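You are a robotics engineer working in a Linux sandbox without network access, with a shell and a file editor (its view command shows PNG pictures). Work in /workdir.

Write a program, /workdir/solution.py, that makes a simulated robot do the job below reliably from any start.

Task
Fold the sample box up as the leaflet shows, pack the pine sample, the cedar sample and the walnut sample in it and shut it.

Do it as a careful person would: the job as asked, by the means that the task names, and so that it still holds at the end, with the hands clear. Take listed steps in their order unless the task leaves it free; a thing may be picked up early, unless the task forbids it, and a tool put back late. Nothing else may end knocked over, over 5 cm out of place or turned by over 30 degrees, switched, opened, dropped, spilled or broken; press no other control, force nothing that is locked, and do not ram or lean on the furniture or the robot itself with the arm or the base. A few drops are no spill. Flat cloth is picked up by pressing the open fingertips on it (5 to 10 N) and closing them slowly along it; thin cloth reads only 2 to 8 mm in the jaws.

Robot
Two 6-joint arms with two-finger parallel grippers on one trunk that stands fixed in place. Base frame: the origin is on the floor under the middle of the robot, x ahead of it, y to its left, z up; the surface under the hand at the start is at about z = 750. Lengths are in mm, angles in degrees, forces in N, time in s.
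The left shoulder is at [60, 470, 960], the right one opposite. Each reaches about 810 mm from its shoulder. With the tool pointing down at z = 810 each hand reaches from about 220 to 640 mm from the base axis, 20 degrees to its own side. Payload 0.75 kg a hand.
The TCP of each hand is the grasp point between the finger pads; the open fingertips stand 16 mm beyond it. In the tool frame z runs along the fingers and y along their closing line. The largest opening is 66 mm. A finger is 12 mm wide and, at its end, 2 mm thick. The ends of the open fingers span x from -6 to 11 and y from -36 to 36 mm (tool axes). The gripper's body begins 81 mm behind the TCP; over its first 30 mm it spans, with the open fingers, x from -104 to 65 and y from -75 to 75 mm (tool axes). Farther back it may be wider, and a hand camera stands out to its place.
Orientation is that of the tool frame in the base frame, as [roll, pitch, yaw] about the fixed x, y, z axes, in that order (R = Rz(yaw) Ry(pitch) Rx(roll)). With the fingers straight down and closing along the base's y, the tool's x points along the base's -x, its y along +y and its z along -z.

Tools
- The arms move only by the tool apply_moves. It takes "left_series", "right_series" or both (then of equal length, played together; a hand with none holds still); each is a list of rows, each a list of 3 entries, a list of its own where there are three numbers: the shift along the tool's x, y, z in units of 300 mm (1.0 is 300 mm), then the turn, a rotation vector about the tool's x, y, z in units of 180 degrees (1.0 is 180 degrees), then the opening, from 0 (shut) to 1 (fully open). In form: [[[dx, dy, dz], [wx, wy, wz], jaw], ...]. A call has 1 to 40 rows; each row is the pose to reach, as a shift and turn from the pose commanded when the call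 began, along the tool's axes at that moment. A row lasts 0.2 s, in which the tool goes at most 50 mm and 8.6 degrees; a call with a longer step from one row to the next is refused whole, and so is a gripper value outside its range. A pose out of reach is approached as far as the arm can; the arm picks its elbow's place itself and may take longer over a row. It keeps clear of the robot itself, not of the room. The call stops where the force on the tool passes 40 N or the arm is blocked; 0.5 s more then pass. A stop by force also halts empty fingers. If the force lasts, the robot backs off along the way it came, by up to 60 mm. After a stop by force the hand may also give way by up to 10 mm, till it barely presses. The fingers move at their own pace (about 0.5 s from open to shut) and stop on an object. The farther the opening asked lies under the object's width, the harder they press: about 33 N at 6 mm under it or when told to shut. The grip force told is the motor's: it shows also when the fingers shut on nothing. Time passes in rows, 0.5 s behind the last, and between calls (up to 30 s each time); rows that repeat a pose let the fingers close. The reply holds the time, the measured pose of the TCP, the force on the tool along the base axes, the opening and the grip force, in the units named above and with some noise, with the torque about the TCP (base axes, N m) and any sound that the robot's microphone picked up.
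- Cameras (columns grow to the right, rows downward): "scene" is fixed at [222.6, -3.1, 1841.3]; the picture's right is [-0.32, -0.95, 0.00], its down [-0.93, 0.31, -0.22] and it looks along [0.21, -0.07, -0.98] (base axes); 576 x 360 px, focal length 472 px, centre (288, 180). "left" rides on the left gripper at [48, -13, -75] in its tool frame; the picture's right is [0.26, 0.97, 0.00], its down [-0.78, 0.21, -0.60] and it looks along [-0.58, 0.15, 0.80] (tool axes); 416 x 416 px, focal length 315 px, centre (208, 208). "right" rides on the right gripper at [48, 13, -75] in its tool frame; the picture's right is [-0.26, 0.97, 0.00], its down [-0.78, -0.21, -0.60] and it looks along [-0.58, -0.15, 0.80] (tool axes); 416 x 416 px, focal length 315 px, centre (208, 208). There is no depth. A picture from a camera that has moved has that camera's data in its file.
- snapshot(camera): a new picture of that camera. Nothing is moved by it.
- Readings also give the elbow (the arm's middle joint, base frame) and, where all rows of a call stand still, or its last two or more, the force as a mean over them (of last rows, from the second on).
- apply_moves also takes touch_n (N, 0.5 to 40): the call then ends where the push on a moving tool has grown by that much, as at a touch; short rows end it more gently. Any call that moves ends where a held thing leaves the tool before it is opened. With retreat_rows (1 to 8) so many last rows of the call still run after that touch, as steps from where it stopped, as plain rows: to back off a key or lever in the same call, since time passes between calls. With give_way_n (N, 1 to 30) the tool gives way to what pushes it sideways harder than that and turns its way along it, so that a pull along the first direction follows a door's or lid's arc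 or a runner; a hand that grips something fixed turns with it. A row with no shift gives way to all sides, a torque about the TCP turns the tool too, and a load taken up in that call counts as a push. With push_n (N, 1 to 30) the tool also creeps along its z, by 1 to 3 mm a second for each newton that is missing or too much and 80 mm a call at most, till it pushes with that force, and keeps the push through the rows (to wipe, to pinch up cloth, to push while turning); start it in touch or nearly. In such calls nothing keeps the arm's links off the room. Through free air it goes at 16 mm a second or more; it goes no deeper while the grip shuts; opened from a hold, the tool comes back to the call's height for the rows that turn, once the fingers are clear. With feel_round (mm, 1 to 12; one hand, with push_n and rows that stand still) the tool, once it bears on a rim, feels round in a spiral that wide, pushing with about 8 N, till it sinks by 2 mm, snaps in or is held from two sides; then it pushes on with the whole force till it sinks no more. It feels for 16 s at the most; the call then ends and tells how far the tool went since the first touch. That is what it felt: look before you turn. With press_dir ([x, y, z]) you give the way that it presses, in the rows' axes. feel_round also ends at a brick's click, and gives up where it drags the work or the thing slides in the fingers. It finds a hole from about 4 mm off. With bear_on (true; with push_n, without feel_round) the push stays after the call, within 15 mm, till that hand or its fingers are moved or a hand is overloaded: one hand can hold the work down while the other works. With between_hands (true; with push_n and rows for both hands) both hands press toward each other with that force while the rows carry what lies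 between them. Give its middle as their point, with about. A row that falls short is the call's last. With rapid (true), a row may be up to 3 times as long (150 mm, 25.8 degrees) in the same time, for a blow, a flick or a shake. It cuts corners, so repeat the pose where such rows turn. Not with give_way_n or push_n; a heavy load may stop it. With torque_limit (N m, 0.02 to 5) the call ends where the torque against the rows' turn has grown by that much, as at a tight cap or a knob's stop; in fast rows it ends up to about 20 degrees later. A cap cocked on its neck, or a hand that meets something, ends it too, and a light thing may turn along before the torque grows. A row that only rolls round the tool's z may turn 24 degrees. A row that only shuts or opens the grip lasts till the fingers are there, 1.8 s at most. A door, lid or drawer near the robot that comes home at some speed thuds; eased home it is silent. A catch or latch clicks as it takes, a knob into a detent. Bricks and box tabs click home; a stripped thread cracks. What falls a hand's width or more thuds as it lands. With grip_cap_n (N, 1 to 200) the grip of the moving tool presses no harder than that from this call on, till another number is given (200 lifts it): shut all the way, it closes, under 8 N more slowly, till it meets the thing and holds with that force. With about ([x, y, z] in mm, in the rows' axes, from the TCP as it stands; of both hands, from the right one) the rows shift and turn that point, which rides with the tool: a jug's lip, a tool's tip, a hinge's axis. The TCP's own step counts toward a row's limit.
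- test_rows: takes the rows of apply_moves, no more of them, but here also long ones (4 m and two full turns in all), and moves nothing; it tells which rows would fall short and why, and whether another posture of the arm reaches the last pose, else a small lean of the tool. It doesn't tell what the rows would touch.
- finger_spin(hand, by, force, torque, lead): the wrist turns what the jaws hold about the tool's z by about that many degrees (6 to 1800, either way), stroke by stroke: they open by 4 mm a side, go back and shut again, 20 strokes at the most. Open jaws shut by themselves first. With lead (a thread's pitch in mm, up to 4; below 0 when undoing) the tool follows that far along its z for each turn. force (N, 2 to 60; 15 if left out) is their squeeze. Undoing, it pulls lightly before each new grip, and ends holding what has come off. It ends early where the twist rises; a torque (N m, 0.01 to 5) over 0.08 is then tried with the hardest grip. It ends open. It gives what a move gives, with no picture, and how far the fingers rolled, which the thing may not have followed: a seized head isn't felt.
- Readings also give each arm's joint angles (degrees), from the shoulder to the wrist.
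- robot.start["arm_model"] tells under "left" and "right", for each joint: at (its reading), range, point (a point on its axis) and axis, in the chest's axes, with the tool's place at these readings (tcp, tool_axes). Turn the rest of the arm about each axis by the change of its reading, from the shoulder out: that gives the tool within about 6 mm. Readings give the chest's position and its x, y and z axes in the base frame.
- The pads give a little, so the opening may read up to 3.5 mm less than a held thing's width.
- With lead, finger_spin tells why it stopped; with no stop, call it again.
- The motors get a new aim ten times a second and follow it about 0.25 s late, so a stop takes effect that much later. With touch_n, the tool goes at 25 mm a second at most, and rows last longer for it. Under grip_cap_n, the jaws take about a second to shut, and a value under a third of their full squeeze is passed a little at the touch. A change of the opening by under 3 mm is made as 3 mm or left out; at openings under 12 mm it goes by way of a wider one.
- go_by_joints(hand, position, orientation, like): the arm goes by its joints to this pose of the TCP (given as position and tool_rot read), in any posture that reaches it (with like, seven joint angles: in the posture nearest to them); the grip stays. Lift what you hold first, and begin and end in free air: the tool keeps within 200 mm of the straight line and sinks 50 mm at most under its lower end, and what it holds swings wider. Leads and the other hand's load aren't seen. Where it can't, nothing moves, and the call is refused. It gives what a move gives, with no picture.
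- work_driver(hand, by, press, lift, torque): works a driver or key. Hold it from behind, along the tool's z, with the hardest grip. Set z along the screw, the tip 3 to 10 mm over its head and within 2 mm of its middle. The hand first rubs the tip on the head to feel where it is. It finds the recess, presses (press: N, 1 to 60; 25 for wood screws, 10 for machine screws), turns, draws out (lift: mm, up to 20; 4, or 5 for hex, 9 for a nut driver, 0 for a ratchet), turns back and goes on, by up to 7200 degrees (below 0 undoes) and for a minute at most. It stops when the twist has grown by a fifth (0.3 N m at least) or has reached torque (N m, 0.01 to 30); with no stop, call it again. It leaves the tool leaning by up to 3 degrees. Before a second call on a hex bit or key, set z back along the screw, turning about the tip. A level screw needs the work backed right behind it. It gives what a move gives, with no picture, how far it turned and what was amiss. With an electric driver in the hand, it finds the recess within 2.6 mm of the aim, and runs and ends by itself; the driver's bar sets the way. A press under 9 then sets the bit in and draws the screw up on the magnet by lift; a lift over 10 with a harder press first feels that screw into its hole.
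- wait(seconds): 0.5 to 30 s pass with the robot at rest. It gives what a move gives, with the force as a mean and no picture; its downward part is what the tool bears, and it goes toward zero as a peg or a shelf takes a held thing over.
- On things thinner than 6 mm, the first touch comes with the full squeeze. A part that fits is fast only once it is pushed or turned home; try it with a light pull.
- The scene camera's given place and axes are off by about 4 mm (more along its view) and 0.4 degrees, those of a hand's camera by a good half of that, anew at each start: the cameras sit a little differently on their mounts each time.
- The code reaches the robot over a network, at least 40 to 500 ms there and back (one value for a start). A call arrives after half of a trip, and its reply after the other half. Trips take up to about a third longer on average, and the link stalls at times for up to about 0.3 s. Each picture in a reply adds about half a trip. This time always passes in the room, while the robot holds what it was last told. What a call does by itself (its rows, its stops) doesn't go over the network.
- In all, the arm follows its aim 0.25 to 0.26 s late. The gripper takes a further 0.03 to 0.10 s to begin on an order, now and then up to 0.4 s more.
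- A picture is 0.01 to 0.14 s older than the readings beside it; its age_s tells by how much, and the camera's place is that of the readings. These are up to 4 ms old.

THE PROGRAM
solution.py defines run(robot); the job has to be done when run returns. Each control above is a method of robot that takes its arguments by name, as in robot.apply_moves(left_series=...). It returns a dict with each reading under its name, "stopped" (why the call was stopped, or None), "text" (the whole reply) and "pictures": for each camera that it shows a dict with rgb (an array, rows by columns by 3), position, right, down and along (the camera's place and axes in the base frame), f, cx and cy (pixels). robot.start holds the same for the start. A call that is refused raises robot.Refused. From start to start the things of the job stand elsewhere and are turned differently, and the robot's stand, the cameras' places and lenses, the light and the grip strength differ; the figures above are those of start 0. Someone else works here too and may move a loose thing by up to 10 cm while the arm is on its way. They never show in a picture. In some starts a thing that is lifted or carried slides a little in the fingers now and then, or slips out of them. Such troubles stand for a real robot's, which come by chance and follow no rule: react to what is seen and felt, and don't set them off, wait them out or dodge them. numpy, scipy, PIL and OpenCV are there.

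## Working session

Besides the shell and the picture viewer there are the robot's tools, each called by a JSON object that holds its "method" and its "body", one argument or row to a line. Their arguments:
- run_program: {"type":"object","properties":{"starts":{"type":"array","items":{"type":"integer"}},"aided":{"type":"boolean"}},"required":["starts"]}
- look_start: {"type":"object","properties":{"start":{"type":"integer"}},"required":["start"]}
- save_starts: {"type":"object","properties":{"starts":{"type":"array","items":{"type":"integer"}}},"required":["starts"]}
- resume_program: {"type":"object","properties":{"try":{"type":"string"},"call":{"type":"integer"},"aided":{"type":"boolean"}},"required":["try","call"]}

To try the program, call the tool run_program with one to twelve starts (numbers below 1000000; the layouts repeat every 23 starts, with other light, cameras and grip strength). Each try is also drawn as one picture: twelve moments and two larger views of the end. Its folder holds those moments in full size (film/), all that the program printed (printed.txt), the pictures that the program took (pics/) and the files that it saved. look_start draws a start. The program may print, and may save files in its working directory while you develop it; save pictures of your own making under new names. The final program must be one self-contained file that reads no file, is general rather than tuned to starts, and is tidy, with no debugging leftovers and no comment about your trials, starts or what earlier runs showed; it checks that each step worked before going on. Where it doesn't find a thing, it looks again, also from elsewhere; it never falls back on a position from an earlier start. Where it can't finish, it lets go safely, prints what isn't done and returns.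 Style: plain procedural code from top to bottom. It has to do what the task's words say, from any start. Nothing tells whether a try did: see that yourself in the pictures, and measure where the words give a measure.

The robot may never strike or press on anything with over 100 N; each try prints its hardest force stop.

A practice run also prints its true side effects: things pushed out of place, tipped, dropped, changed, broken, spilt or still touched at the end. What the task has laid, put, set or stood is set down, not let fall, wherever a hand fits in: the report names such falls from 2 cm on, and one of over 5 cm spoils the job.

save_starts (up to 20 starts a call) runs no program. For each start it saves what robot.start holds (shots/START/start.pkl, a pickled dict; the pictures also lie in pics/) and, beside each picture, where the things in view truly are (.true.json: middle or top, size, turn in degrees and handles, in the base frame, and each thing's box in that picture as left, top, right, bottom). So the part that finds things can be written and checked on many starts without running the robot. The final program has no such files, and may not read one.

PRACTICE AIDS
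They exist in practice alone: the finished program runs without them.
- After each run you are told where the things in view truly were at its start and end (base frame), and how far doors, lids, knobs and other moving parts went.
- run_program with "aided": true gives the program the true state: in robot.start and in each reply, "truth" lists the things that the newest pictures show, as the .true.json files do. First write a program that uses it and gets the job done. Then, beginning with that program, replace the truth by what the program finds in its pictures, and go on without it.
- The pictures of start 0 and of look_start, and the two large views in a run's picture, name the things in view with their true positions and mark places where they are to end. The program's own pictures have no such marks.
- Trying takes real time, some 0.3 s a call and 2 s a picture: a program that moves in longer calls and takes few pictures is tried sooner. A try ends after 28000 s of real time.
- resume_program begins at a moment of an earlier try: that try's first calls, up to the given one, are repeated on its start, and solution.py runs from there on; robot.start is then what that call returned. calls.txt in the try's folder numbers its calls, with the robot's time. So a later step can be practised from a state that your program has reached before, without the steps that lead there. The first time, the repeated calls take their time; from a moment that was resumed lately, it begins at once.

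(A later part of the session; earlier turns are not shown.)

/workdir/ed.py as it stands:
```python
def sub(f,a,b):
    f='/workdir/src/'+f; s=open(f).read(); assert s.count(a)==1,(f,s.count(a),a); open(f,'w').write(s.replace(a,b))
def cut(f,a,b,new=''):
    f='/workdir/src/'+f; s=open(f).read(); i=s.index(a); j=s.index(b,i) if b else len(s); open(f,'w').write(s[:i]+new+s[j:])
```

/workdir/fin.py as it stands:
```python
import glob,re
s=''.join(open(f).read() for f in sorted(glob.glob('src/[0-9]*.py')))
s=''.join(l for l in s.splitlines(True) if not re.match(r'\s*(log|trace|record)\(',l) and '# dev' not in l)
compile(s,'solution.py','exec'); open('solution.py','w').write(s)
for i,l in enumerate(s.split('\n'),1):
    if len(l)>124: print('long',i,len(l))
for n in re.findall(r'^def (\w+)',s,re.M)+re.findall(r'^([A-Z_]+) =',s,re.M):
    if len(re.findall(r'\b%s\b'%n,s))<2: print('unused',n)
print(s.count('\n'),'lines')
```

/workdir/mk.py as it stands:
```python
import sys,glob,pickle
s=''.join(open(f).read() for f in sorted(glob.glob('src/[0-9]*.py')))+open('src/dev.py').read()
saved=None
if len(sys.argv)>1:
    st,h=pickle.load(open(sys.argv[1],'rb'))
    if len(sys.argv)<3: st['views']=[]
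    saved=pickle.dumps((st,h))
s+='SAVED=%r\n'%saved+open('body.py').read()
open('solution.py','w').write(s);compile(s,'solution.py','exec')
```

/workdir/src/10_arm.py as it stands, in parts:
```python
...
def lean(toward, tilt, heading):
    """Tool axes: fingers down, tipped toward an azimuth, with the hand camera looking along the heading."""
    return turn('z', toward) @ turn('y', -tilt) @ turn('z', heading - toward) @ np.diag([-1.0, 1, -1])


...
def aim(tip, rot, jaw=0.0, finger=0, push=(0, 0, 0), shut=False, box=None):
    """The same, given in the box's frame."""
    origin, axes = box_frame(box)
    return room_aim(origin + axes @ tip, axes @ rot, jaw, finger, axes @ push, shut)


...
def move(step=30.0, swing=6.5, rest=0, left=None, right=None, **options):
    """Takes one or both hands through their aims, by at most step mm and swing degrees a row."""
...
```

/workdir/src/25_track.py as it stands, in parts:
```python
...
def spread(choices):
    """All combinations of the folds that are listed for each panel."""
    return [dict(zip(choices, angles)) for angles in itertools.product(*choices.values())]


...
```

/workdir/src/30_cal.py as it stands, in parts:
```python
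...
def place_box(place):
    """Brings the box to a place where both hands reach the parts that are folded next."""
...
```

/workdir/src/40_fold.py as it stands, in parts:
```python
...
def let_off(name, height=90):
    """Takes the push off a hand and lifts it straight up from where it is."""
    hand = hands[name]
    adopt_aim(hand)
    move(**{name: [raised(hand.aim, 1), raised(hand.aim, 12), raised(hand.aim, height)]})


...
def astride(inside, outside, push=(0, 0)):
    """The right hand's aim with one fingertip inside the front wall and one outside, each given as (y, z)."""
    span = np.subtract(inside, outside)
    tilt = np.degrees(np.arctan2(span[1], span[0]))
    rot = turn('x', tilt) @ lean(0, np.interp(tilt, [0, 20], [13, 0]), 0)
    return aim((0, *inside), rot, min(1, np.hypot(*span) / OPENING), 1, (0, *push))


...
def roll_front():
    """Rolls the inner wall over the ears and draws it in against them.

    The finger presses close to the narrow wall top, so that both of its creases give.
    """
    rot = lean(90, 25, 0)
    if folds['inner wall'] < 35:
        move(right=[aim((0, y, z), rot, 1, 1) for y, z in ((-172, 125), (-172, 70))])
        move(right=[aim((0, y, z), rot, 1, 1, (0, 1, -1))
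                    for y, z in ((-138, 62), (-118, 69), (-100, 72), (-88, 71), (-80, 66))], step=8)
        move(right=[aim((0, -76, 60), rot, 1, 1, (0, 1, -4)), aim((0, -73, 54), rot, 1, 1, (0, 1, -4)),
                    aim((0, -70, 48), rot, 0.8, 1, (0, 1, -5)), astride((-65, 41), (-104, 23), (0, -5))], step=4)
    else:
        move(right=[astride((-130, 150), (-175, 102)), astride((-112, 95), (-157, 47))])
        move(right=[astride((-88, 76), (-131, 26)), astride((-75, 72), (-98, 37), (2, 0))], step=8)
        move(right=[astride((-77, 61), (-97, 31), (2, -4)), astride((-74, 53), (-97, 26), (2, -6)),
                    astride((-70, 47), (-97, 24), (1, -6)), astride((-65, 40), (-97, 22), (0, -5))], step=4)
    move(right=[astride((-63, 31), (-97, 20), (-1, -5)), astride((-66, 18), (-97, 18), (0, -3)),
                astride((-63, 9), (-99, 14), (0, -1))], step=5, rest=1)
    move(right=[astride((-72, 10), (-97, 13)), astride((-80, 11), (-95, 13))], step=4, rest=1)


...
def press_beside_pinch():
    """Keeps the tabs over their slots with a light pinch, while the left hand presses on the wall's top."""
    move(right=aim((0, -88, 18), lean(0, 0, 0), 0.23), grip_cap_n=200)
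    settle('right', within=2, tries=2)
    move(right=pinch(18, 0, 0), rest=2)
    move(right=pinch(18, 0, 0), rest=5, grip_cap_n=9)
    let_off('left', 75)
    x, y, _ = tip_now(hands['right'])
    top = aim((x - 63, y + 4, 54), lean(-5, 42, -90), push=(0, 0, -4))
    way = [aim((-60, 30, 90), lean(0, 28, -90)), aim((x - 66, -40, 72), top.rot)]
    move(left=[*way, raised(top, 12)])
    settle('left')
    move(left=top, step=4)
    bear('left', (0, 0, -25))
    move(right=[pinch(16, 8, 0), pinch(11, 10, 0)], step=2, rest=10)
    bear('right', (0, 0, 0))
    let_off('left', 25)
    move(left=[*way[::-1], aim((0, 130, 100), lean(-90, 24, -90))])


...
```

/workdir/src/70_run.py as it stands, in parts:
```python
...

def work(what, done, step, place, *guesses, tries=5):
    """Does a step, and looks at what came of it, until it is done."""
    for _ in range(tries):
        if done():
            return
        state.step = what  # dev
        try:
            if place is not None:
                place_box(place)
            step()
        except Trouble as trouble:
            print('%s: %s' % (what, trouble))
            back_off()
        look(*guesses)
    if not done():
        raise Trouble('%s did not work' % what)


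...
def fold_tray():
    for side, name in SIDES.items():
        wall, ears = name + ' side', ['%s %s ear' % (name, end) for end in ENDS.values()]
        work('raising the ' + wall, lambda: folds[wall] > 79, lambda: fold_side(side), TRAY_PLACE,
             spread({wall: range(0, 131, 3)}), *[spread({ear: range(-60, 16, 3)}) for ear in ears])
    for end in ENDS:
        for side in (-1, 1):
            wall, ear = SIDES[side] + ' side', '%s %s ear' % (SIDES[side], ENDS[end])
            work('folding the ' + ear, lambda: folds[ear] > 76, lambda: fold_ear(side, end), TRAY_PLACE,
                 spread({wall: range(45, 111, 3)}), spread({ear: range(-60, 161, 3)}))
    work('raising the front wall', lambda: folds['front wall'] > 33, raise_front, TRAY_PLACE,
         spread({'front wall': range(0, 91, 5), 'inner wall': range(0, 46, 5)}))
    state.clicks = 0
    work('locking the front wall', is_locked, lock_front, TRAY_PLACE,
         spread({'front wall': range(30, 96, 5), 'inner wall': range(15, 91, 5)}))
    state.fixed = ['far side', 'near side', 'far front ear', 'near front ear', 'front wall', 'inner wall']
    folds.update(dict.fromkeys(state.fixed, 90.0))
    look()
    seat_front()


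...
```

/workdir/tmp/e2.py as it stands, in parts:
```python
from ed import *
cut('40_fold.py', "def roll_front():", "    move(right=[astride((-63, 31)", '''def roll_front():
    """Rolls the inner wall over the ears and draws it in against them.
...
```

{"method": "resume_program", "body": {
  "try": "132_start570",
  "call": 176,
  "aided": true
}}

```text
start 570: the program ran to its end; ended at 486 s after 65 calls; force stops 0; side effects: sample box front is still touched; sample box inner is still touched; picture: runs/137_start570/film.png
truly, at the start (base frame, mm): sample box middle [420.0, 11.0, 751.0], turned -22.0 degrees; pine sample middle [316.0, -256.0, 763.0], turned -90.0 degrees; sample box inside top [420.0, 13.0, 753.0], turned -22.0 degrees; cedar sample middle [536.0, -317.0, 763.0], turned -87.0 degrees; walnut sample middle [613.0, -306.0, 763.0], turned -107.0 degrees; sample box inner wall middle [354.0, -151.0, 751.0], turned to 0.0 degrees (shut 90.0, open 0.0); sample box right front ear middle [480.0, -140.0, 751.0], turned to -0.0 degrees (shut 90.0, open 0.0); sample box wall top middle [365.0, -124.0, 751.0], turned to -0.0 degrees (shut 90.0, open 0.0); sample box left side middle [315.0, 53.0, 751.0], turned to 0.0 degrees (shut 90.0, open 0.0); sample box front wall middle [376.0, -98.0, 751.0], turned to -0.0 degrees (shut 90.0, open 0.0); sample box left front ear middle [272.0, -56.0, 751.0], turned to -0.0 degrees (shut 90.0, open 0.0); sample box left back ear middle [359.0, 161.0, 751.0], turned to 0.0 degrees (shut 90.0, open 0.0); sample box back wall middle [463.0, 120.0, 751.0], turned to -0.0 degrees (shut 90.0, open 0.0); sample box right side middle [524.0, -31.0, 751.0], turned to 0.0 degrees (shut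 90.0, open 0.0); sample box left lid wing middle [412.0, 265.0, 751.0], turned to 0.0 degrees (shut 90.0, open 0.0); sample box right back ear middle [567.0, 78.0, 751.0], turned to 0.0 degrees (shut 90.0, open 0.0)
truly, at the end (base frame, mm): sample box middle [424.0, 89.0, 751.0], turned 1.0 degrees; pine sample middle [316.0, -256.0, 763.0], turned -90.0 degrees; sample box inside top [424.0, 91.0, 753.0], turned 1.0 degrees; cedar sample middle [536.0, -317.0, 763.0], turned -87.0 degrees; walnut sample middle [613.0, -306.0, 763.0], turned -107.0 degrees; sample box front wall middle [425.0, -3.0, 777.0], turned to 89.6 degrees (shut 90.0, open 0.0); sample box inner wall middle [424.0, 4.0, 778.0], turned to 98.7 degrees (shut 90.0, open 0.0); sample box wall top middle [424.0, 1.0, 803.0], turned to 81.7 degrees (shut 90.0, open 0.0); sample box right front ear middle [481.0, 1.0, 776.0], turned to 89.6 degrees (shut 90.0, open 0.0); sample box left front ear middle [368.0, 0.0, 777.0], turned to 89.6 degrees (shut 90.0, open 0.0); sample box left side middle [338.0, 88.0, 777.0], turned to 90.9 degrees (shut 90.0, open 0.0); sample box right side middle [510.0, 90.0, 777.0], turned to 91.3 degrees (shut 90.0, open 0.0); sample box left back ear middle [365.0, 174.0, 777.0], turned to 94.8 degrees (shut 90.0, open 0.0); sample box right back ear middle [480.0, 175.0, 776.0], turned to 95.0 degrees (shut 90.0, open 0.0); sample box back wall middle [423.0, 206.0, 751.0], turned to 0.0 degrees (shut 90.0, open 0.0); leaflet middle [745.0, -16.0, 883.0], turned -83.0 degrees
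truly, parts that move: sample box inner wall turns from 90 (shut) to 0 (open) degrees: 0 at the start, 0 to 138 on the way, 98.7 at the end; sample box right front ear turns from 90 (shut) to 0 (open) degrees: -0 at the start, -0 to 96.3 on the way, 89.6 at the end; sample box wall top turns from 90 (shut) to 0 (open) degrees: -0 at the start, -0 to 81.7 on the way, 81.7 at the end; sample box left side turns from 90 (shut) to 0 (open) degrees: 0 at the start, 0 to 90.9 on the way, 90.9 at the end; sample box front wall turns from 90 (shut) to 0 (open) degrees: -0 at the start, -0 to 90.7 on the way, 89.6 at the end; sample box left front ear turns from 90 (shut) to 0 (open) degrees: -0 at the start, -0 to 94.8 on the way, 89.6 at the end; sample box left back ear turns from 90 (shut) to 0 (open) degrees: 0 at the start, 0 to 95 on the way, 94.8 at the end; sample box back wall turns from 90 (shut) to 0 (open) degrees: -0 at the start, -0.4 to 6 on the way, 0 at the end
193 start r [-207.  273.] [-206.  265.] [ 3  4 -3] 51.3 15.7 72.5 88.3 90.7 box [1.7 3.3 0.3] c 0
47.94601795561416 45.87120027296432
198 roll_ r [-111.   95.] [-157.   47.] [-6 -5  3] 50.8 15.7 72.4 88.3 90.7 box [1.7 3.3 0.3] c 0
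200 roll_ r [-75.  72.] [-99.  37.] [-6 -8  5] 78.5 16.0 72.7 88.4 90.7 box [1.7 3.3 0.3] c 0
202 roll_ r [-78.  57.] [-97.  29.] [-4 -6  6] 79.1 20.3 93.7 88.7 90.7 box [1.7 3.3 0.3] c 0
204 roll_ r [-74.  51.] [-99.  23.] [ 0 -2  0] 77.5 22.1 101.2 88.7 90.6 box [1.7 3.3 0.3] c 0
206 roll_ r [-70.  48.] [-98.  23.] [-4 -5  7] 77.8 22.2 102.4 88.8 90.5 box [1.7 3.3 0.3] c 0
208 roll_ r [-64.  41.] [-97.  23.] [-2 -2  8] 81.4 18.3 109.9 89.1 90.7 box [1.7 3.3 0.3] c 0
210 roll_ r [-61.   9.] [-97.  13.] [ -9 -14   2] 86.4 21.4 118.5 89.4 89.5 box [1.7 3.3 0.3] c 0
212 roll_ r [-71.   8.] [-95.  11.] [1 6 0] 90.5 17.0 137.4 90.0 90.0 box [-0.3  1.3 -0.7] c 0
#241 486s spy | l [-61 -86 69] e[1.4 -0.4 -12. ] F[0 -3 -5] 6 w0.0/22 left hand out of reach, approached as far as the arm can: row 7 (row 7: the arm would meet the other arm; short by 14.0 mm and 0.0 degrees)
FAILED 241 ['job', 'lock_front', 'press_beside_pinch', 'let_off', 'spy', 'move', 'send'] Trouble('the left hand fell short of a pose')
```

```bash
cd /workdir && cat > tmp/e3.py <<'EOF'
from ed import *
sub('40_fold.py', """        move(right=[astride((-88, 76), (-131, 26)), astride((-75, 72), (-98, 37), (2, 0))], step=8)
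        move(right=[astride((-77, 61), (-97, 31), (2, -4)), astride((-74, 53), (-97, 26), (2, -6)),
                    astride((-70, 47), (-97, 24), (1, -6)), astride((-65, 40), (-97, 22), (0, -5))], step=4)
""", """        move(right=[astride((-88, 76), (-131, 26)), astride((-71, 72), (-93, 39), (3, 0))], step=8)
        move(right=[astride((-75, 62), (-92, 36), (3, -4)), astride((-73, 54), (-92, 30), (3, -7)),
                    astride((-69, 47), (-93, 26), (2, -7)), astride((-65, 40), (-95, 22), (0, -5))], step=4)
""")
sub('40_fold.py', "aim((x - 66, -40, 72), top.rot)]", "aim((x - 72, -40, 72), top.rot)]")
sub('40_fold.py', """    let_off('left', 25)
    move(left=[*way[::-1], aim((0, 130, 100), lean(-90, 24, -90))])
""", """    let_off('left', 12)
    move(left=[aim((x - 76, y + 4, 70), top.rot), *way[::-1], aim((0, 130, 100), lean(-90, 24, -90))])
""")
sub('70_run.py', '''def work(what, done, step, place, *guesses, tries=5):
    """Does a step, and looks at what came of it, until it is done."""
    for _ in range(tries):
''', '''def work(what, done, step, place, *guesses, tries=5, creep=0):
    """Does a step, and looks at what came of it, until it is done; creep takes later tries off the table's edge."""
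    for count in range(tries):
''')
sub('70_run.py', "                place_box(place)\n", "                place_box(place + [creep * min(count, 2), 0, 0])\n")
sub('70_run.py', """             spread({wall: range(0, 131, 3)}), *[spread({ear: range(-60, 16, 3)}) for ear in ears])
""", """             spread({wall: range(0, 131, 3)}), *[spread({ear: range(-60, 16, 3)}) for ear in ears],
             creep=14 if side == -1 else 0)
""")
EOF
PYTHONPATH=. python3 tmp/e3.py && python3 mk.py runs/132_start570/state_176.pkl
```

```text
(no output)
```

{"method": "resume_program", "body": {
  "try": "132_start570",
  "call": 176,
  "aided": true
}}

```text
start 570: the program ran to its end; ended at 503 s after 74 calls; force stops 0; side effects: none; picture: runs/138_start570/film.png
truly, at the start (base frame, mm): sample box middle [420.0, 11.0, 751.0], turned -22.0 degrees; pine sample middle [316.0, -256.0, 763.0], turned -90.0 degrees; sample box inside top [420.0, 13.0, 753.0], turned -22.0 degrees; cedar sample middle [536.0, -317.0, 763.0], turned -87.0 degrees; walnut sample middle [613.0, -306.0, 763.0], turned -107.0 degrees; sample box inner wall middle [354.0, -151.0, 751.0], turned to 0.0 degrees (shut 90.0, open 0.0); sample box right front ear middle [480.0, -140.0, 751.0], turned to -0.0 degrees (shut 90.0, open 0.0); sample box wall top middle [365.0, -124.0, 751.0], turned to -0.0 degrees (shut 90.0, open 0.0); sample box left side middle [315.0, 53.0, 751.0], turned to 0.0 degrees (shut 90.0, open 0.0); sample box front wall middle [376.0, -98.0, 751.0], turned to -0.0 degrees (shut 90.0, open 0.0); sample box left front ear middle [272.0, -56.0, 751.0], turned to -0.0 degrees (shut 90.0, open 0.0); sample box left back ear middle [359.0, 161.0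, 751.0], turned to 0.0 degrees (shut 90.0, open 0.0); sample box back wall middle [463.0, 120.0, 751.0], turned to -0.0 degrees (shut 90.0, open 0.0); sample box right side middle [524.0, -31.0, 751.0], turned to 0.0 degrees (shut 90.0, open 0.0); sample box left lid wing middle [412.0, 265.0, 751.0], turned to 0.0 degrees (shut 90.0, open 0.0); sample box right back ear middle [567.0, 78.0, 751.0], turned to 0.0 degrees (shut 90.0, open 0.0)
truly, at the end (base frame, mm): sample box middle [429.0, 93.0, 751.0], turned -1.0 degrees; pine sample middle [316.0, -256.0, 763.0], turned -90.0 degrees; sample box inside top [429.0, 95.0, 753.0], turned -1.0 degrees; cedar sample middle [536.0, -317.0, 763.0], turned -87.0 degrees; walnut sample middle [613.0, -306.0, 763.0], turned -107.0 degrees; sample box inner wall middle [427.0, -6.0, 804.0], turned to 81.7 degrees (shut 90.0, open 0.0); sample box wall top middle [426.0, -30.0, 795.0], turned to 33.1 degrees (shut 90.0, open 0.0); sample box front wall middle [426.0, -14.0, 772.0], turned to 52.2 degrees (shut 90.0, open 0.0); sample box right front ear middle [484.0, 3.0, 777.0], turned to 89.5 degrees (shut 90.0, open 0.0); sample box left front ear middle [370.0, 5.0, 777.0], turned to 88.7 degrees (shut 90.0, open 0.0); sample box right side middle [515.0, 91.0, 777.0], turned to 90.7 degrees (shut 90.0, open 0.0); sample box left side middle [342.0, 95.0, 777.0], turned to 90.4 degrees (shut 90.0, open 0.0); sample box left back ear middle [373.0, 180.0, 777.0], turned to 94.5 degrees (shut 90.0, open 0.0); sample box right back ear middle [488.0, 178.0, 777.0], turned to 94.8 degrees (shut 90.0, open 0.0); sample box back wall middle [431.0, 210.0, 751.0], turned to 0.0 degrees (shut 90.0, open 0.0); sample box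 lid middle [434.0, 322.0, 751.0], turned to -0.0 degrees (shut 90.0, open 0.0)
truly, parts that move: sample box inner wall turns from 90 (shut) to 0 (open) degrees: 0 at the start, 0 to 137.4 on the way, 81.7 at the end; sample box right front ear turns from 90 (shut) to 0 (open) degrees: -0 at the start, -0 to 96.3 on the way, 89.5 at the end; sample box wall top turns from 90 (shut) to 0 (open) degrees: -0 at the start, -0 to 60.3 on the way, 33.1 at the end; sample box left side turns from 90 (shut) to 0 (open) degrees: 0 at the start, 0 to 90.7 on the way, 90.4 at the end; sample box front wall turns from 90 (shut) to 0 (open) degrees: -0 at the start, -0 to 90.7 on the way, 52.2 at the end; sample box left front ear turns from 90 (shut) to 0 (open) degrees: -0 at the start, -0 to 94.8 on the way, 88.7 at the end; sample box left back ear turns from 90 (shut) to 0 (open) degrees: 0 at the start, 0 to 95 on the way, 94.5 at the end; sample box back wall turns from 90 (shut) to 0 (open) degrees: -0 at the start, -1.8 to 5.5 on the way, 0 at the end
196 start r [-206.  275.] [-204.  267.] [-9 -7 -2] 51.5 15.9 74.1 88.5 90.3 box [ 2.   2.6 -0.1] c 0
48.06983031637862 46.21420484736286
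201 roll_ r [-115.   95.] [-160.   47.] [-7 -6  3] 51.1 15.8 74.1 88.5 90.3 box [ 1.   3.6 -0.1] c 0
203 roll_ r [-72.  73.] [-94.  40.] [-6 -8  5] 85.8 16.1 74.4 89.2 90.3 box [ 1.   3.6 -0.1] c 0
205 roll_ r [-74.  61.] [-92.  34.] [3 1 5] 87.6 17.3 81.0 89.4 90.3 box [ 1.   3.6 -0.1] c 0
207 roll_ r [-73.  49.] [-92.  26.] [ 2 -2  1] 86.5 23.0 106.3 89.3 90.3 box [ 1.   3.6 -0.1] c 0
209 roll_ r [-69.  42.] [-92.  23.] [-2 -6  5] 85.2 22.1 112.4 89.2 90.2 box [ 1.   3.6 -0.1] c 0
211 roll_ r [-65.  36.] [-94.  19.] [-7 -9  5] 85.6 24.1 114.2 89.3 89.3 box [ 1.   3.6 -0.1] c 0
213 roll_ r [-61.   9.] [-95.  13.] [-3 -2  1] 86.9 20.5 120.5 89.4 89.4 box [ 1.   3.6 -0.1] c 0
215 roll_ r [-68.   8.] [-94.  11.] [13 26 -7] 89.9 14.7 135.5 89.6 89.6 box [-1.   2.6 -0.1] c 0
250 end r [-62. 100.] [-122.   80.] [ 9 13 -3] 52.2 33.1 81.7 88.7 89.5 box [ 7.   5.6 -0.1] c 0
```

```bash
cd /workdir && python3 fin.py; awk 'length>120' solution.py; wc -l solution.py; grep -n "log(\|# dev\|truth\|pickle" solution.py | head; cp solution.py bak/solution139.py; rm -rf bak/src139; cp -r src bak/src139
```

```text
unused run
1748 lines
1748 solution.py
400:    light = np.log(smooth.sum(2))
407:        red=np.log(smooth[..., 0] / smooth[..., 2]), clear=(light > np.percentile(light, 75) - 0.75).astype(float))
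1338:    top, padded = [np.log(cv2.remap(np.float32(view.rgb), np.float32(pixels), None, cv2.INTER_LINEAR, None, border) + 1)
```

{"method": "run_program", "body": {
  "starts": [593,596,618,579,580,581,582,583,584,585,586,587]
}}

```text
start 593: the program ran to its end; ended at 873 s after 433 calls; force stops 0; side effects: none; picture: runs/139_start593/film.png
truly, at the start (base frame, mm): sample box middle [420.0, 11.0, 751.0], turned -22.0 degrees; pine sample middle [316.0, -256.0, 763.0], turned -90.0 degrees; sample box inside top [420.0, 13.0, 753.0], turned -22.0 degrees; cedar sample middle [536.0, -317.0, 763.0], turned -87.0 degrees; walnut sample middle [613.0, -305.0, 763.0], turned -107.0 degrees; sample box left side middle [315.0, 53.0, 751.0], turned to 0.0 degrees (shut 90.0, open 0.0); sample box left front ear middle [272.0, -56.0, 751.0], turned to -0.0 degrees (shut 90.0, open 0.0); sample box front wall middle [376.0, -98.0, 751.0], turned to -0.0 degrees (shut 90.0, open 0.0); sample box wall top middle [365.0, -124.0, 751.0], turned to -0.0 degrees (shut 90.0, open 0.0); sample box left back ear middle [359.0, 161.0, 751.0], turned to 0.0 degrees (shut 90.0, open 0.0); sample box back wall middle [463.0, 120.0, 751.0], turned to -0.0 degrees (shut 90.0, open 0.0); sample box inner wall middle [354.0, -151.0, 751.0], turned to 0.0 degrees (shut 90.0, open 0.0); sample box right side middle [524.0, -31.0, 751.0], turned to 0.0 degrees (shut 90.0, open 0.0); sample box right back ear middle [567.0, 78.0, 751.0], turned to 0.0 degrees (shut 90.0, open 0.0); sample box left lid wing middle [412.0, 265.0, 751.0], turned to 0.0 degrees (shut 90.0, open 0.0); sample box lid middle [505.0, 224.0, 751.0], turned to 0.0 degrees (shut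 90.0, open 0.0)
truly, at the end (base frame, mm): sample box wall top middle [402.0, -45.0, 802.0], turned to 91.5 degrees (shut 90.0, open 0.0); sample box front wall middle [402.0, -48.0, 777.0], turned to 89.5 degrees (shut 90.0, open 0.0); sample box lid flap middle [402.0, -37.0, 781.0], turned to 85.6 degrees (shut 90.0, open 0.0); sample box inner wall middle [402.0, -42.0, 777.0], turned to 89.0 degrees (shut 90.0, open 0.0); sample box lid middle [401.0, 51.0, 802.0], turned to 92.8 degrees (shut 90.0, open 0.0); sample box right lid wing middle [484.0, 48.0, 782.0], turned to 88.0 degrees (shut 90.0, open 0.0); sample box right side middle [487.0, 45.0, 777.0], turned to 90.3 degrees (shut 90.0, open 0.0); sample box left lid wing middle [318.0, 46.0, 782.0], turned to 88.0 degrees (shut 90.0, open 0.0); sample box left side middle [315.0, 43.0, 777.0], turned to 90.3 degrees (shut 90.0, open 0.0); sample box back wall middle [400.0, 136.0, 777.0], turned to 87.5 degrees (shut 90.0, open 0.0); leaflet middle [745.0, -16.0, 883.0], turned -83.0 degrees
truly, parts that move: sample box left side turns from 90 (shut) to 0 (open) degrees: 0 at the start, 0 to 160.7 on the way, 90.3 at the end; sample box left front ear turns from 90 (shut) to 0 (open) degrees: -0 at the start, -77.9 to 151.5 on the way, 89.6 at the end; sample box front wall turns from 90 (shut) to 0 (open) degrees: -0 at the start, -0.1 to 90.6 on the way, 89.5 at the end; sample box wall top turns from 90 (shut) to 0 (open) degrees: -0 at the start, -0 to 98 on the way, 91.5 at the end; sample box left back ear turns from 90 (shut) to 0 (open) degrees: 0 at the start, -77.9 to 156.4 on the way, 89.5 at the end; sample box back wall turns from 90 (shut) to 0 (open) degrees: -0 at the start, -1.4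 to 90.6 on the way, 87.5 at the end; sample box inner wall turns from 90 (shut) to 0 (open) degrees: 0 at the start, 0 to 112.4 on the way, 89 at the end; sample box right side turns from 90 (shut) to 0 (open) degrees: 0 at the start, 0 to 160.7 on the way, 90.3 at the end
The box is folded, packed and shut.

start 596: the program ran to its end; ended at 1023 s after 476 calls; force stops 1, the hardest at 40 N; side effects: none; picture: runs/139_start596/film.png
truly, at the start (base frame, mm): sample box middle [468.0, 25.0, 751.0], turned 8.0 degrees; pine sample middle [333.0, -211.0, 763.0], turned -111.0 degrees; sample box inside top [467.0, 27.0, 753.0], turned 8.0 degrees; cedar sample middle [478.0, -281.0, 763.0], turned -123.0 degrees; walnut sample middle [597.0, -328.0, 763.0], turned -74.0 degrees; sample box left back ear middle [341.0, 126.0, 751.0], turned to 0.0 degrees (shut 90.0, open 0.0); sample box left side middle [357.0, 10.0, 751.0], turned to 0.0 degrees (shut 90.0, open 0.0); sample box back wall middle [452.0, 141.0, 751.0], turned to -0.0 degrees (shut 90.0, open 0.0); sample box left lid wing middle [335.0, 242.0, 751.0], turned to 0.0 degrees (shut 90.0, open 0.0); sample box left front ear middle [373.0, -106.0, 751.0], turned to -0.0 degrees (shut 90.0, open 0.0); sample box lid middle [437.0, 252.0, 751.0], turned to 0.0 degrees (shut 90.0, open 0.0); sample box front wall middle [484.0, -91.0, 751.0], turned to -0.0 degrees (shut 90.0, open 0.0); sample box inner wall middle [491.0, -148.0, 751.0], turned to 0.0 degrees (shut 90.0, open 0.0); sample box wall top middle [488.0, -120.0, 751.0], turned to -0.0 degrees (shut 90.0, open 0.0); sample box right back ear middle [563.0, 156.0, 751.0], turned to 0.0 degrees (shut 90.0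, open 0.0); sample box right side middle [579.0, 40.0, 751.0], turned to 0.0 degrees (shut 90.0, open 0.0)
truly, at the end (base frame, mm): sample box wall top middle [384.0, -46.0, 803.0], turned to 89.1 degrees (shut 90.0, open 0.0); sample box lid flap middle [384.0, -38.0, 783.0], turned to 86.2 degrees (shut 90.0, open 0.0); sample box front wall middle [384.0, -49.0, 777.0], turned to 89.5 degrees (shut 90.0, open 0.0); sample box inner wall middle [384.0, -43.0, 777.0], turned to 91.4 degrees (shut 90.0, open 0.0); sample box lid middle [385.0, 50.0, 803.0], turned to 92.1 degrees (shut 90.0, open 0.0); sample box right lid wing middle [468.0, 45.0, 783.0], turned to 88.0 degrees (shut 90.0, open 0.0); sample box right side middle [472.0, 41.0, 777.0], turned to 89.9 degrees (shut 90.0, open 0.0); sample box left lid wing middle [303.0, 47.0, 783.0], turned to 88.3 degrees (shut 90.0, open 0.0); sample box left side middle [299.0, 44.0, 777.0], turned to 89.9 degrees (shut 90.0, open 0.0); sample box back wall middle [387.0, 135.0, 777.0], turned to 87.5 degrees (shut 90.0, open 0.0)
truly, parts that move: sample box left back ear turns from 90 (shut) to 0 (open) degrees: 0 at the start, -78.9 to 158.5 on the way, 89.5 at the end; sample box left side turns from 90 (shut) to 0 (open) degrees: 0 at the start, 0 to 161.1 on the way, 89.9 at the end; sample box back wall turns from 90 (shut) to 0 (open) degrees: -0 at the start, -0.5 to 90.6 on the way, 87.5 at the end; sample box left lid wing turns from 90 (shut) to 0 (open) degrees: 0 at the start, 0 to 151.1 on the way, 88.3 at the end; sample box left front ear turns from 90 (shut) to 0 (open) degrees: -0 at the start, -78.8 to 155.2 on the way, 89.6 at the end; sample box lid turns from 90 (shut) to 0 (open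) degrees: 0 at the start, -1.2 to 92.2 on the way, 92.1 at the end; sample box front wall turns from 90 (shut) to 0 (open) degrees: -0 at the start, -0.1 to 90.5 on the way, 89.5 at the end; sample box inner wall turns from 90 (shut) to 0 (open) degrees: 0 at the start, -0.1 to 115.7 on the way, 91.4 at the end
locking the front wall: a move was stopped: stopped in row 2 (left hand): the force on the tool passed its limit at 40 N (the readings are from after the stop); the commanded pose is now the measured one
The box is folded, packed and shut.

start 618: the program ran to its end; ended at 876 s after 421 calls; force stops 0; side effects: none; picture: runs/139_start618/film.png
truly, at the start (base frame, mm): sample box middle [392.0, 29.0, 751.0], turned 5.0 degrees; pine sample middle [394.0, -252.0, 763.0], turned -98.0 degrees; sample box inside top [391.0, 30.0, 753.0], turned 5.0 degrees; cedar sample middle [494.0, -246.0, 763.0], turned -91.0 degrees; walnut sample middle [588.0, -267.0, 763.0], turned -116.0 degrees; sample box left side middle [280.0, 18.0, 751.0], turned to 0.0 degrees (shut 90.0, open 0.0); sample box back wall middle [381.0, 145.0, 751.0], turned to -0.0 degrees (shut 90.0, open 0.0); sample box left back ear middle [269.0, 134.0, 751.0], turned to 0.0 degrees (shut 90.0, open 0.0); sample box front wall middle [402.0, -88.0, 751.0], turned to -0.0 degrees (shut 90.0, open 0.0); sample box right side middle [503.0, 39.0, 751.0], turned to 0.0 degrees (shut 90.0, open 0.0); sample box left front ear middle [291.0, -99.0, 751.0], turned to -0.0 degrees (shut 90.0, open 0.0); sample box wall top middle [405.0, -117.0, 751.0], turned to -0.0 degrees (shut 90.0, open 0.0); sample box right back ear middle [492.0, 155.0, 751.0], turned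 to 0.0 degrees (shut 90.0, open 0.0); sample box inner wall middle [408.0, -145.0, 751.0], turned to -0.0 degrees (shut 90.0, open 0.0); sample box right front ear middle [514.0, -78.0, 751.0], turned to -0.0 degrees (shut 90.0, open 0.0); sample box lid middle [371.0, 257.0, 751.0], turned to 0.0 degrees (shut 90.0, open 0.0)
truly, at the end (base frame, mm): sample box wall top middle [401.0, -50.0, 803.0], turned to 89.4 degrees (shut 90.0, open 0.0); sample box front wall middle [401.0, -54.0, 777.0], turned to 89.4 degrees (shut 90.0, open 0.0); sample box inner wall middle [401.0, -47.0, 777.0], turned to 89.9 degrees (shut 90.0, open 0.0); sample box lid flap middle [401.0, -42.0, 775.0], turned to 85.2 degrees (shut 90.0, open 0.0); sample box lid middle [401.0, 45.0, 799.0], turned to 94.5 degrees (shut 90.0, open 0.0); sample box right side middle [488.0, 38.0, 777.0], turned to 90.0 degrees (shut 90.0, open 0.0); sample box right lid wing middle [484.0, 42.0, 779.0], turned to 89.2 degrees (shut 90.0, open 0.0); sample box left side middle [315.0, 38.0, 777.0], turned to 89.9 degrees (shut 90.0, open 0.0); sample box left lid wing middle [319.0, 43.0, 779.0], turned to 88.7 degrees (shut 90.0, open 0.0); sample box back wall middle [402.0, 131.0, 777.0], turned to 87.7 degrees (shut 90.0, open 0.0)
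truly, parts that move: sample box left side turns from 90 (shut) to 0 (open) degrees: 0 at the start, 0 to 160.5 on the way, 89.9 at the end; sample box back wall turns from 90 (shut) to 0 (open) degrees: -0 at the start, -0.5 to 90.6 on the way, 87.7 at the end; sample box left back ear turns from 90 (shut) to 0 (open) degrees: 0 at the start, -77.2 to 160.3 on the way, 89.7 at the end; sample box front wall turns from 90 (shut) to 0 (open) degrees: -0 at the start, -0.1 to 90.7 on the way, 89.4 at the end; sample box right side turns from 90 (shut) to 0 (open) degrees: 0 at the start, 0 to 161.2 on the way, 90 at the end; sample box left front ear turns from 90 (shut) to 0 (open) degrees: -0 at the start, -77.3 to 153.3 on the way, 89.6 at the end; sample box wall top turns from 90 (shut) to 0 (open) degrees: -0 at the start, -0 to 96.6 on the way, 89.4 at the end; sample box right back ear turns from 90 (shut) to 0 (open) degrees: 0 at the start, -78.8 to 159.4 on the way, 89.7 at the end
The box is folded, packed and shut.

start 579: the program ran to its end; ended at 889 s after 434 calls; force stops 0; side effects: none; picture: runs/139_start579/film.png
truly, at the start (base frame, mm): sample box middle [420.0, -1.0, 751.0], turned 13.0 degrees; pine sample middle [338.0, -283.0, 763.0], turned -108.0 degrees; sample box inside top [419.0, 1.0, 753.0], turned 13.0 degrees; cedar sample middle [428.0, -296.0, 763.0], turned -67.0 degrees; walnut sample middle [570.0, -284.0, 763.0], turned -88.0 degrees; sample box left side middle [310.0, -25.0, 751.0], turned to 0.0 degrees (shut 90.0, open 0.0); sample box left back ear middle [285.0, 89.0, 751.0], turned to 0.0 degrees (shut 90.0, open 0.0); sample box back wall middle [394.0, 114.0, 751.0], turned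 to -0.0 degrees (shut 90.0, open 0.0); sample box inner wall middle [458.0, -171.0, 751.0], turned to 0.0 degrees (shut 90.0, open 0.0); sample box right side middle [529.0, 24.0, 751.0], turned to 0.0 degrees (shut 90.0, open 0.0); sample box left front ear middle [336.0, -140.0, 751.0], turned to -0.0 degrees (shut 90.0, open 0.0); sample box front wall middle [445.0, -115.0, 751.0], turned to -0.0 degrees (shut 90.0, open 0.0); sample box right back ear middle [504.0, 137.0, 751.0], turned to 0.0 degrees (shut 90.0, open 0.0); sample box left lid wing middle [270.0, 204.0, 751.0], turned to 0.0 degrees (shut 90.0, open 0.0); sample box lid middle [370.0, 223.0, 751.0], turned to 0.0 degrees (shut 90.0, open 0.0); sample box wall top middle [451.0, -144.0, 751.0], turned to -0.0 degrees (shut 90.0, open 0.0)
truly, at the end (base frame, mm): sample box wall top middle [397.0, -47.0, 803.0], turned to 89.5 degrees (shut 90.0, open 0.0); sample box lid flap middle [396.0, -39.0, 784.0], turned to 87.6 degrees (shut 90.0, open 0.0); sample box front wall middle [397.0, -51.0, 777.0], turned to 89.4 degrees (shut 90.0, open 0.0); sample box inner wall middle [396.0, -44.0, 777.0], turned to 89.9 degrees (shut 90.0, open 0.0); sample box lid middle [396.0, 48.0, 804.0], turned to 91.7 degrees (shut 90.0, open 0.0); sample box left lid wing middle [313.0, 44.0, 784.0], turned to 88.0 degrees (shut 90.0, open 0.0); sample box right side middle [483.0, 41.0, 777.0], turned to 89.9 degrees (shut 90.0, open 0.0); sample box left side middle [310.0, 41.0, 777.0], turned to 89.9 degrees (shut 90.0, open 0.0); sample box back wall middle [396.0, 134.0, 777.0], turned to 87.4 degrees (shut 90.0, open 0.0); leaflet middle [771.0, 5.0, 883.0], turned -88.0 degrees
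truly, parts that move: sample box left side turns from 90 (shut) to 0 (open) degrees: 0 at the start, 0 to 161 on the way, 89.9 at the end; sample box left back ear turns from 90 (shut) to 0 (open) degrees: 0 at the start, -78.8 to 156.9 on the way, 89.4 at the end; sample box back wall turns from 90 (shut) to 0 (open) degrees: -0 at the start, -0.2 to 90.6 on the way, 87.4 at the end; sample box inner wall turns from 90 (shut) to 0 (open) degrees: 0 at the start, 0 to 113.4 on the way, 89.9 at the end; sample box right side turns from 90 (shut) to 0 (open) degrees: 0 at the start, 0 to 161.2 on the way, 89.9 at the end; sample box left front ear turns from 90 (shut) to 0 (open) degrees: -0 at the start, -78.8 to 150.8 on the way, 89.6 at the end; sample box front wall turns from 90 (shut) to 0 (open) degrees: -0 at the start, -0.1 to 90.5 on the way, 89.4 at the end; sample box right back ear turns from 90 (shut) to 0 (open) degrees: 0 at the start, -78.8 to 159.9 on the way, 89.4 at the end
The box is folded, packed and shut.

start 580: the program ran to its end; ended at 884 s after 443 calls; force stops 0; side effects: none; picture: runs/139_start580/film.png
truly, at the start (base frame, mm): sample box middle [420.0, 15.0, 751.0], turned 7.0 degrees; pine sample middle [358.0, -317.0, 763.0], turned -94.0 degrees; sample box inside top [419.0, 16.0, 753.0], turned 7.0 degrees; cedar sample middle [462.0, -292.0, 763.0], turned -87.0 degrees; walnut sample middle [594.0, -193.0, 763.0], turned -91.0 degrees; sample box left side middle [308.0, 2.0, 751.0], turned to 0.0 degrees (shut 90.0, open 0.0); sample box left back ear middle [295.0, 118.0, 751.0], turned to 0.0 degrees (shut 90.0, open 0.0); sample box left front ear middle [322.0, -115.0, 751.0], turned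 to -0.0 degrees (shut 90.0, open 0.0); sample box back wall middle [406.0, 131.0, 751.0], turned to -0.0 degrees (shut 90.0, open 0.0); sample box inner wall middle [440.0, -159.0, 751.0], turned to 0.0 degrees (shut 90.0, open 0.0); sample box wall top middle [436.0, -130.0, 751.0], turned to -0.0 degrees (shut 90.0, open 0.0); sample box front wall middle [433.0, -102.0, 751.0], turned to -0.0 degrees (shut 90.0, open 0.0); sample box left lid wing middle [291.0, 234.0, 751.0], turned to 0.0 degrees (shut 90.0, open 0.0); sample box lid middle [393.0, 242.0, 751.0], turned to 0.0 degrees (shut 90.0, open 0.0); sample box right side middle [531.0, 28.0, 751.0], turned to 0.0 degrees (shut 90.0, open 0.0); sample box right back ear middle [517.0, 144.0, 751.0], turned to 0.0 degrees (shut 90.0, open 0.0)
truly, at the end (base frame, mm): sample box wall top middle [395.0, -43.0, 803.0], turned to 89.4 degrees (shut 90.0, open 0.0); sample box front wall middle [395.0, -46.0, 777.0], turned to 89.5 degrees (shut 90.0, open 0.0); sample box lid flap middle [395.0, -35.0, 782.0], turned to 87.0 degrees (shut 90.0, open 0.0); sample box inner wall middle [395.0, -40.0, 777.0], turned to 90.2 degrees (shut 90.0, open 0.0); sample box lid middle [395.0, 53.0, 803.0], turned to 92.2 degrees (shut 90.0, open 0.0); sample box right lid wing middle [478.0, 49.0, 783.0], turned to 88.0 degrees (shut 90.0, open 0.0); sample box left lid wing middle [313.0, 49.0, 783.0], turned to 88.0 degrees (shut 90.0, open 0.0); sample box right side middle [482.0, 45.0, 777.0], turned to 90.0 degrees (shut 90.0, open 0.0); sample box left side middle [309.0, 45.0, 777.0], turned to 90.0 degrees (shut 90.0, open 0.0); sample box back wall middle [395.0, 138.0, 777.0], turned to 87.5 degrees (shut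 90.0, open 0.0)
truly, parts that move: sample box left side turns from 90 (shut) to 0 (open) degrees: 0 at the start, 0 to 160.8 on the way, 90 at the end; sample box left back ear turns from 90 (shut) to 0 (open) degrees: 0 at the start, -78 to 161.4 on the way, 89.5 at the end; sample box left front ear turns from 90 (shut) to 0 (open) degrees: -0 at the start, -78 to 149 on the way, 89.6 at the end; sample box back wall turns from 90 (shut) to 0 (open) degrees: -0 at the start, -0.9 to 90.6 on the way, 87.5 at the end; sample box inner wall turns from 90 (shut) to 0 (open) degrees: 0 at the start, 0 to 110 on the way, 90.2 at the end; sample box wall top turns from 90 (shut) to 0 (open) degrees: -0 at the start, -0 to 97 on the way, 89.4 at the end; sample box front wall turns from 90 (shut) to 0 (open) degrees: -0 at the start, -0.1 to 90.6 on the way, 89.5 at the end; sample box left lid wing turns from 90 (shut) to 0 (open) degrees: 0 at the start, -0.1 to 150 on the way, 88 at the end
packing the cedar sample: the cedar sample is not where it should be
The box is folded, packed and shut.

start 581: the program ran to its end; ended at 877 s after 473 calls; force stops 0; side effects: none; picture: runs/139_start581/film.png
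truly, at the start (base frame, mm): sample box middle [488.0, -5.0, 751.0], turned 12.0 degrees; pine sample middle [309.0, -184.0, 763.0], turned -80.0 degrees; sample box inside top [488.0, -3.0, 753.0], turned 12.0 degrees; cedar sample middle [484.0, -326.0, 763.0], turned -90.0 degrees; walnut sample middle [587.0, -314.0, 763.0], turned -108.0 degrees; sample box left back ear middle [354.0, 86.0, 751.0], turned to 0.0 degrees (shut 90.0, open 0.0); sample box left side middle [378.0, -28.0, 751.0], turned to 0.0 degrees (shut 90.0, open 0.0); sample box back wall middle [464.0, 110.0, 751.0], turned to -0.0 degrees (shut 90.0, open 0.0); sample box left lid wing middle [340.0, 202.0, 751.0], turned to 0.0 degrees (shut 90.0, open 0.0); sample box left front ear middle [403.0, -143.0, 751.0], turned to -0.0 degrees (shut 90.0, open 0.0); sample box lid middle [441.0, 219.0, 751.0], turned to 0.0 degrees (shut 90.0, open 0.0); sample box front wall middle [512.0, -120.0, 751.0], turned to -0.0 degrees (shut 90.0, open 0.0); sample box right back ear middle [573.0, 132.0, 751.0], turned to 0.0 degrees (shut 90.0, open 0.0); sample box right side middle [598.0, 18.0, 751.0], turned to 0.0 degrees (shut 90.0, open 0.0); sample box wall top middle [518.0, -148.0, 751.0], turned to -0.0 degrees (shut 90.0, open 0.0); sample box inner wall middle [524.0, -176.0, 751.0], turned to 0.0 degrees (shut 90.0, open 0.0)
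truly, at the end (base frame, mm): sample box wall top middle [395.0, -45.0, 803.0], turned to 90.2 degrees (shut 90.0, open 0.0); sample box lid flap middle [395.0, -37.0, 788.0], turned to 88.6 degrees (shut 90.0, open 0.0); sample box front wall middle [395.0, -49.0, 777.0], turned to 89.4 degrees (shut 90.0, open 0.0); sample box lid middle [394.0, 51.0, 806.0], turned to 90.6 degrees (shut 90.0, open 0.0); sample box left lid wing middle [312.0, 46.0, 786.0], turned to 88.0 degrees (shut 90.0, open 0.0); sample box right side middle [481.0, 44.0, 777.0], turned to 90.1 degrees (shut 90.0, open 0.0); sample box left side middle [308.0, 42.0, 777.0], turned to 90.1 degrees (shut 90.0, open 0.0); sample box back wall middle [394.0, 136.0, 777.0], turned to 87.3 degrees (shut 90.0, open 0.0); leaflet middle [746.0, 11.0, 883.0], turned -83.0 degrees
truly, parts that move: sample box left back ear turns from 90 (shut) to 0 (open) degrees: 0 at the start, -78.9 to 157.6 on the way, 89.5 at the end; sample box left side turns from 90 (shut) to 0 (open) degrees: 0 at the start, 0 to 161.2 on the way, 90.1 at the end; sample box back wall turns from 90 (shut) to 0 (open) degrees: -0 at the start, -1 to 90.6 on the way, 87.3 at the end; sample box left lid wing turns from 90 (shut) to 0 (open) degrees: 0 at the start, 0 to 150.3 on the way, 88 at the end; sample box left front ear turns from 90 (shut) to 0 (open) degrees: -0 at the start, -78.8 to 151.2 on the way, 89.6 at the end; sample box lid turns from 90 (shut) to 0 (open) degrees: 0 at the start, -1.1 to 90.8 on the way, 90.6 at the end; sample box front wall turns from 90 (shut) to 0 (open) degrees: -0 at the start, -0.1 to 90.5 on the way, 89.4 at the end; sample box right back ear turns from 90 (shut) to 0 (open)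 degrees: 0 at the start, -78 to 162.3 on the way, 89.5 at the end
packing the pine sample: the pine sample is not where it should be
The box is folded, packed and shut.

start 582: the program ran to its end; ended at 944 s after 463 calls; force stops 0; side effects: none; picture: runs/139_start582/film.png
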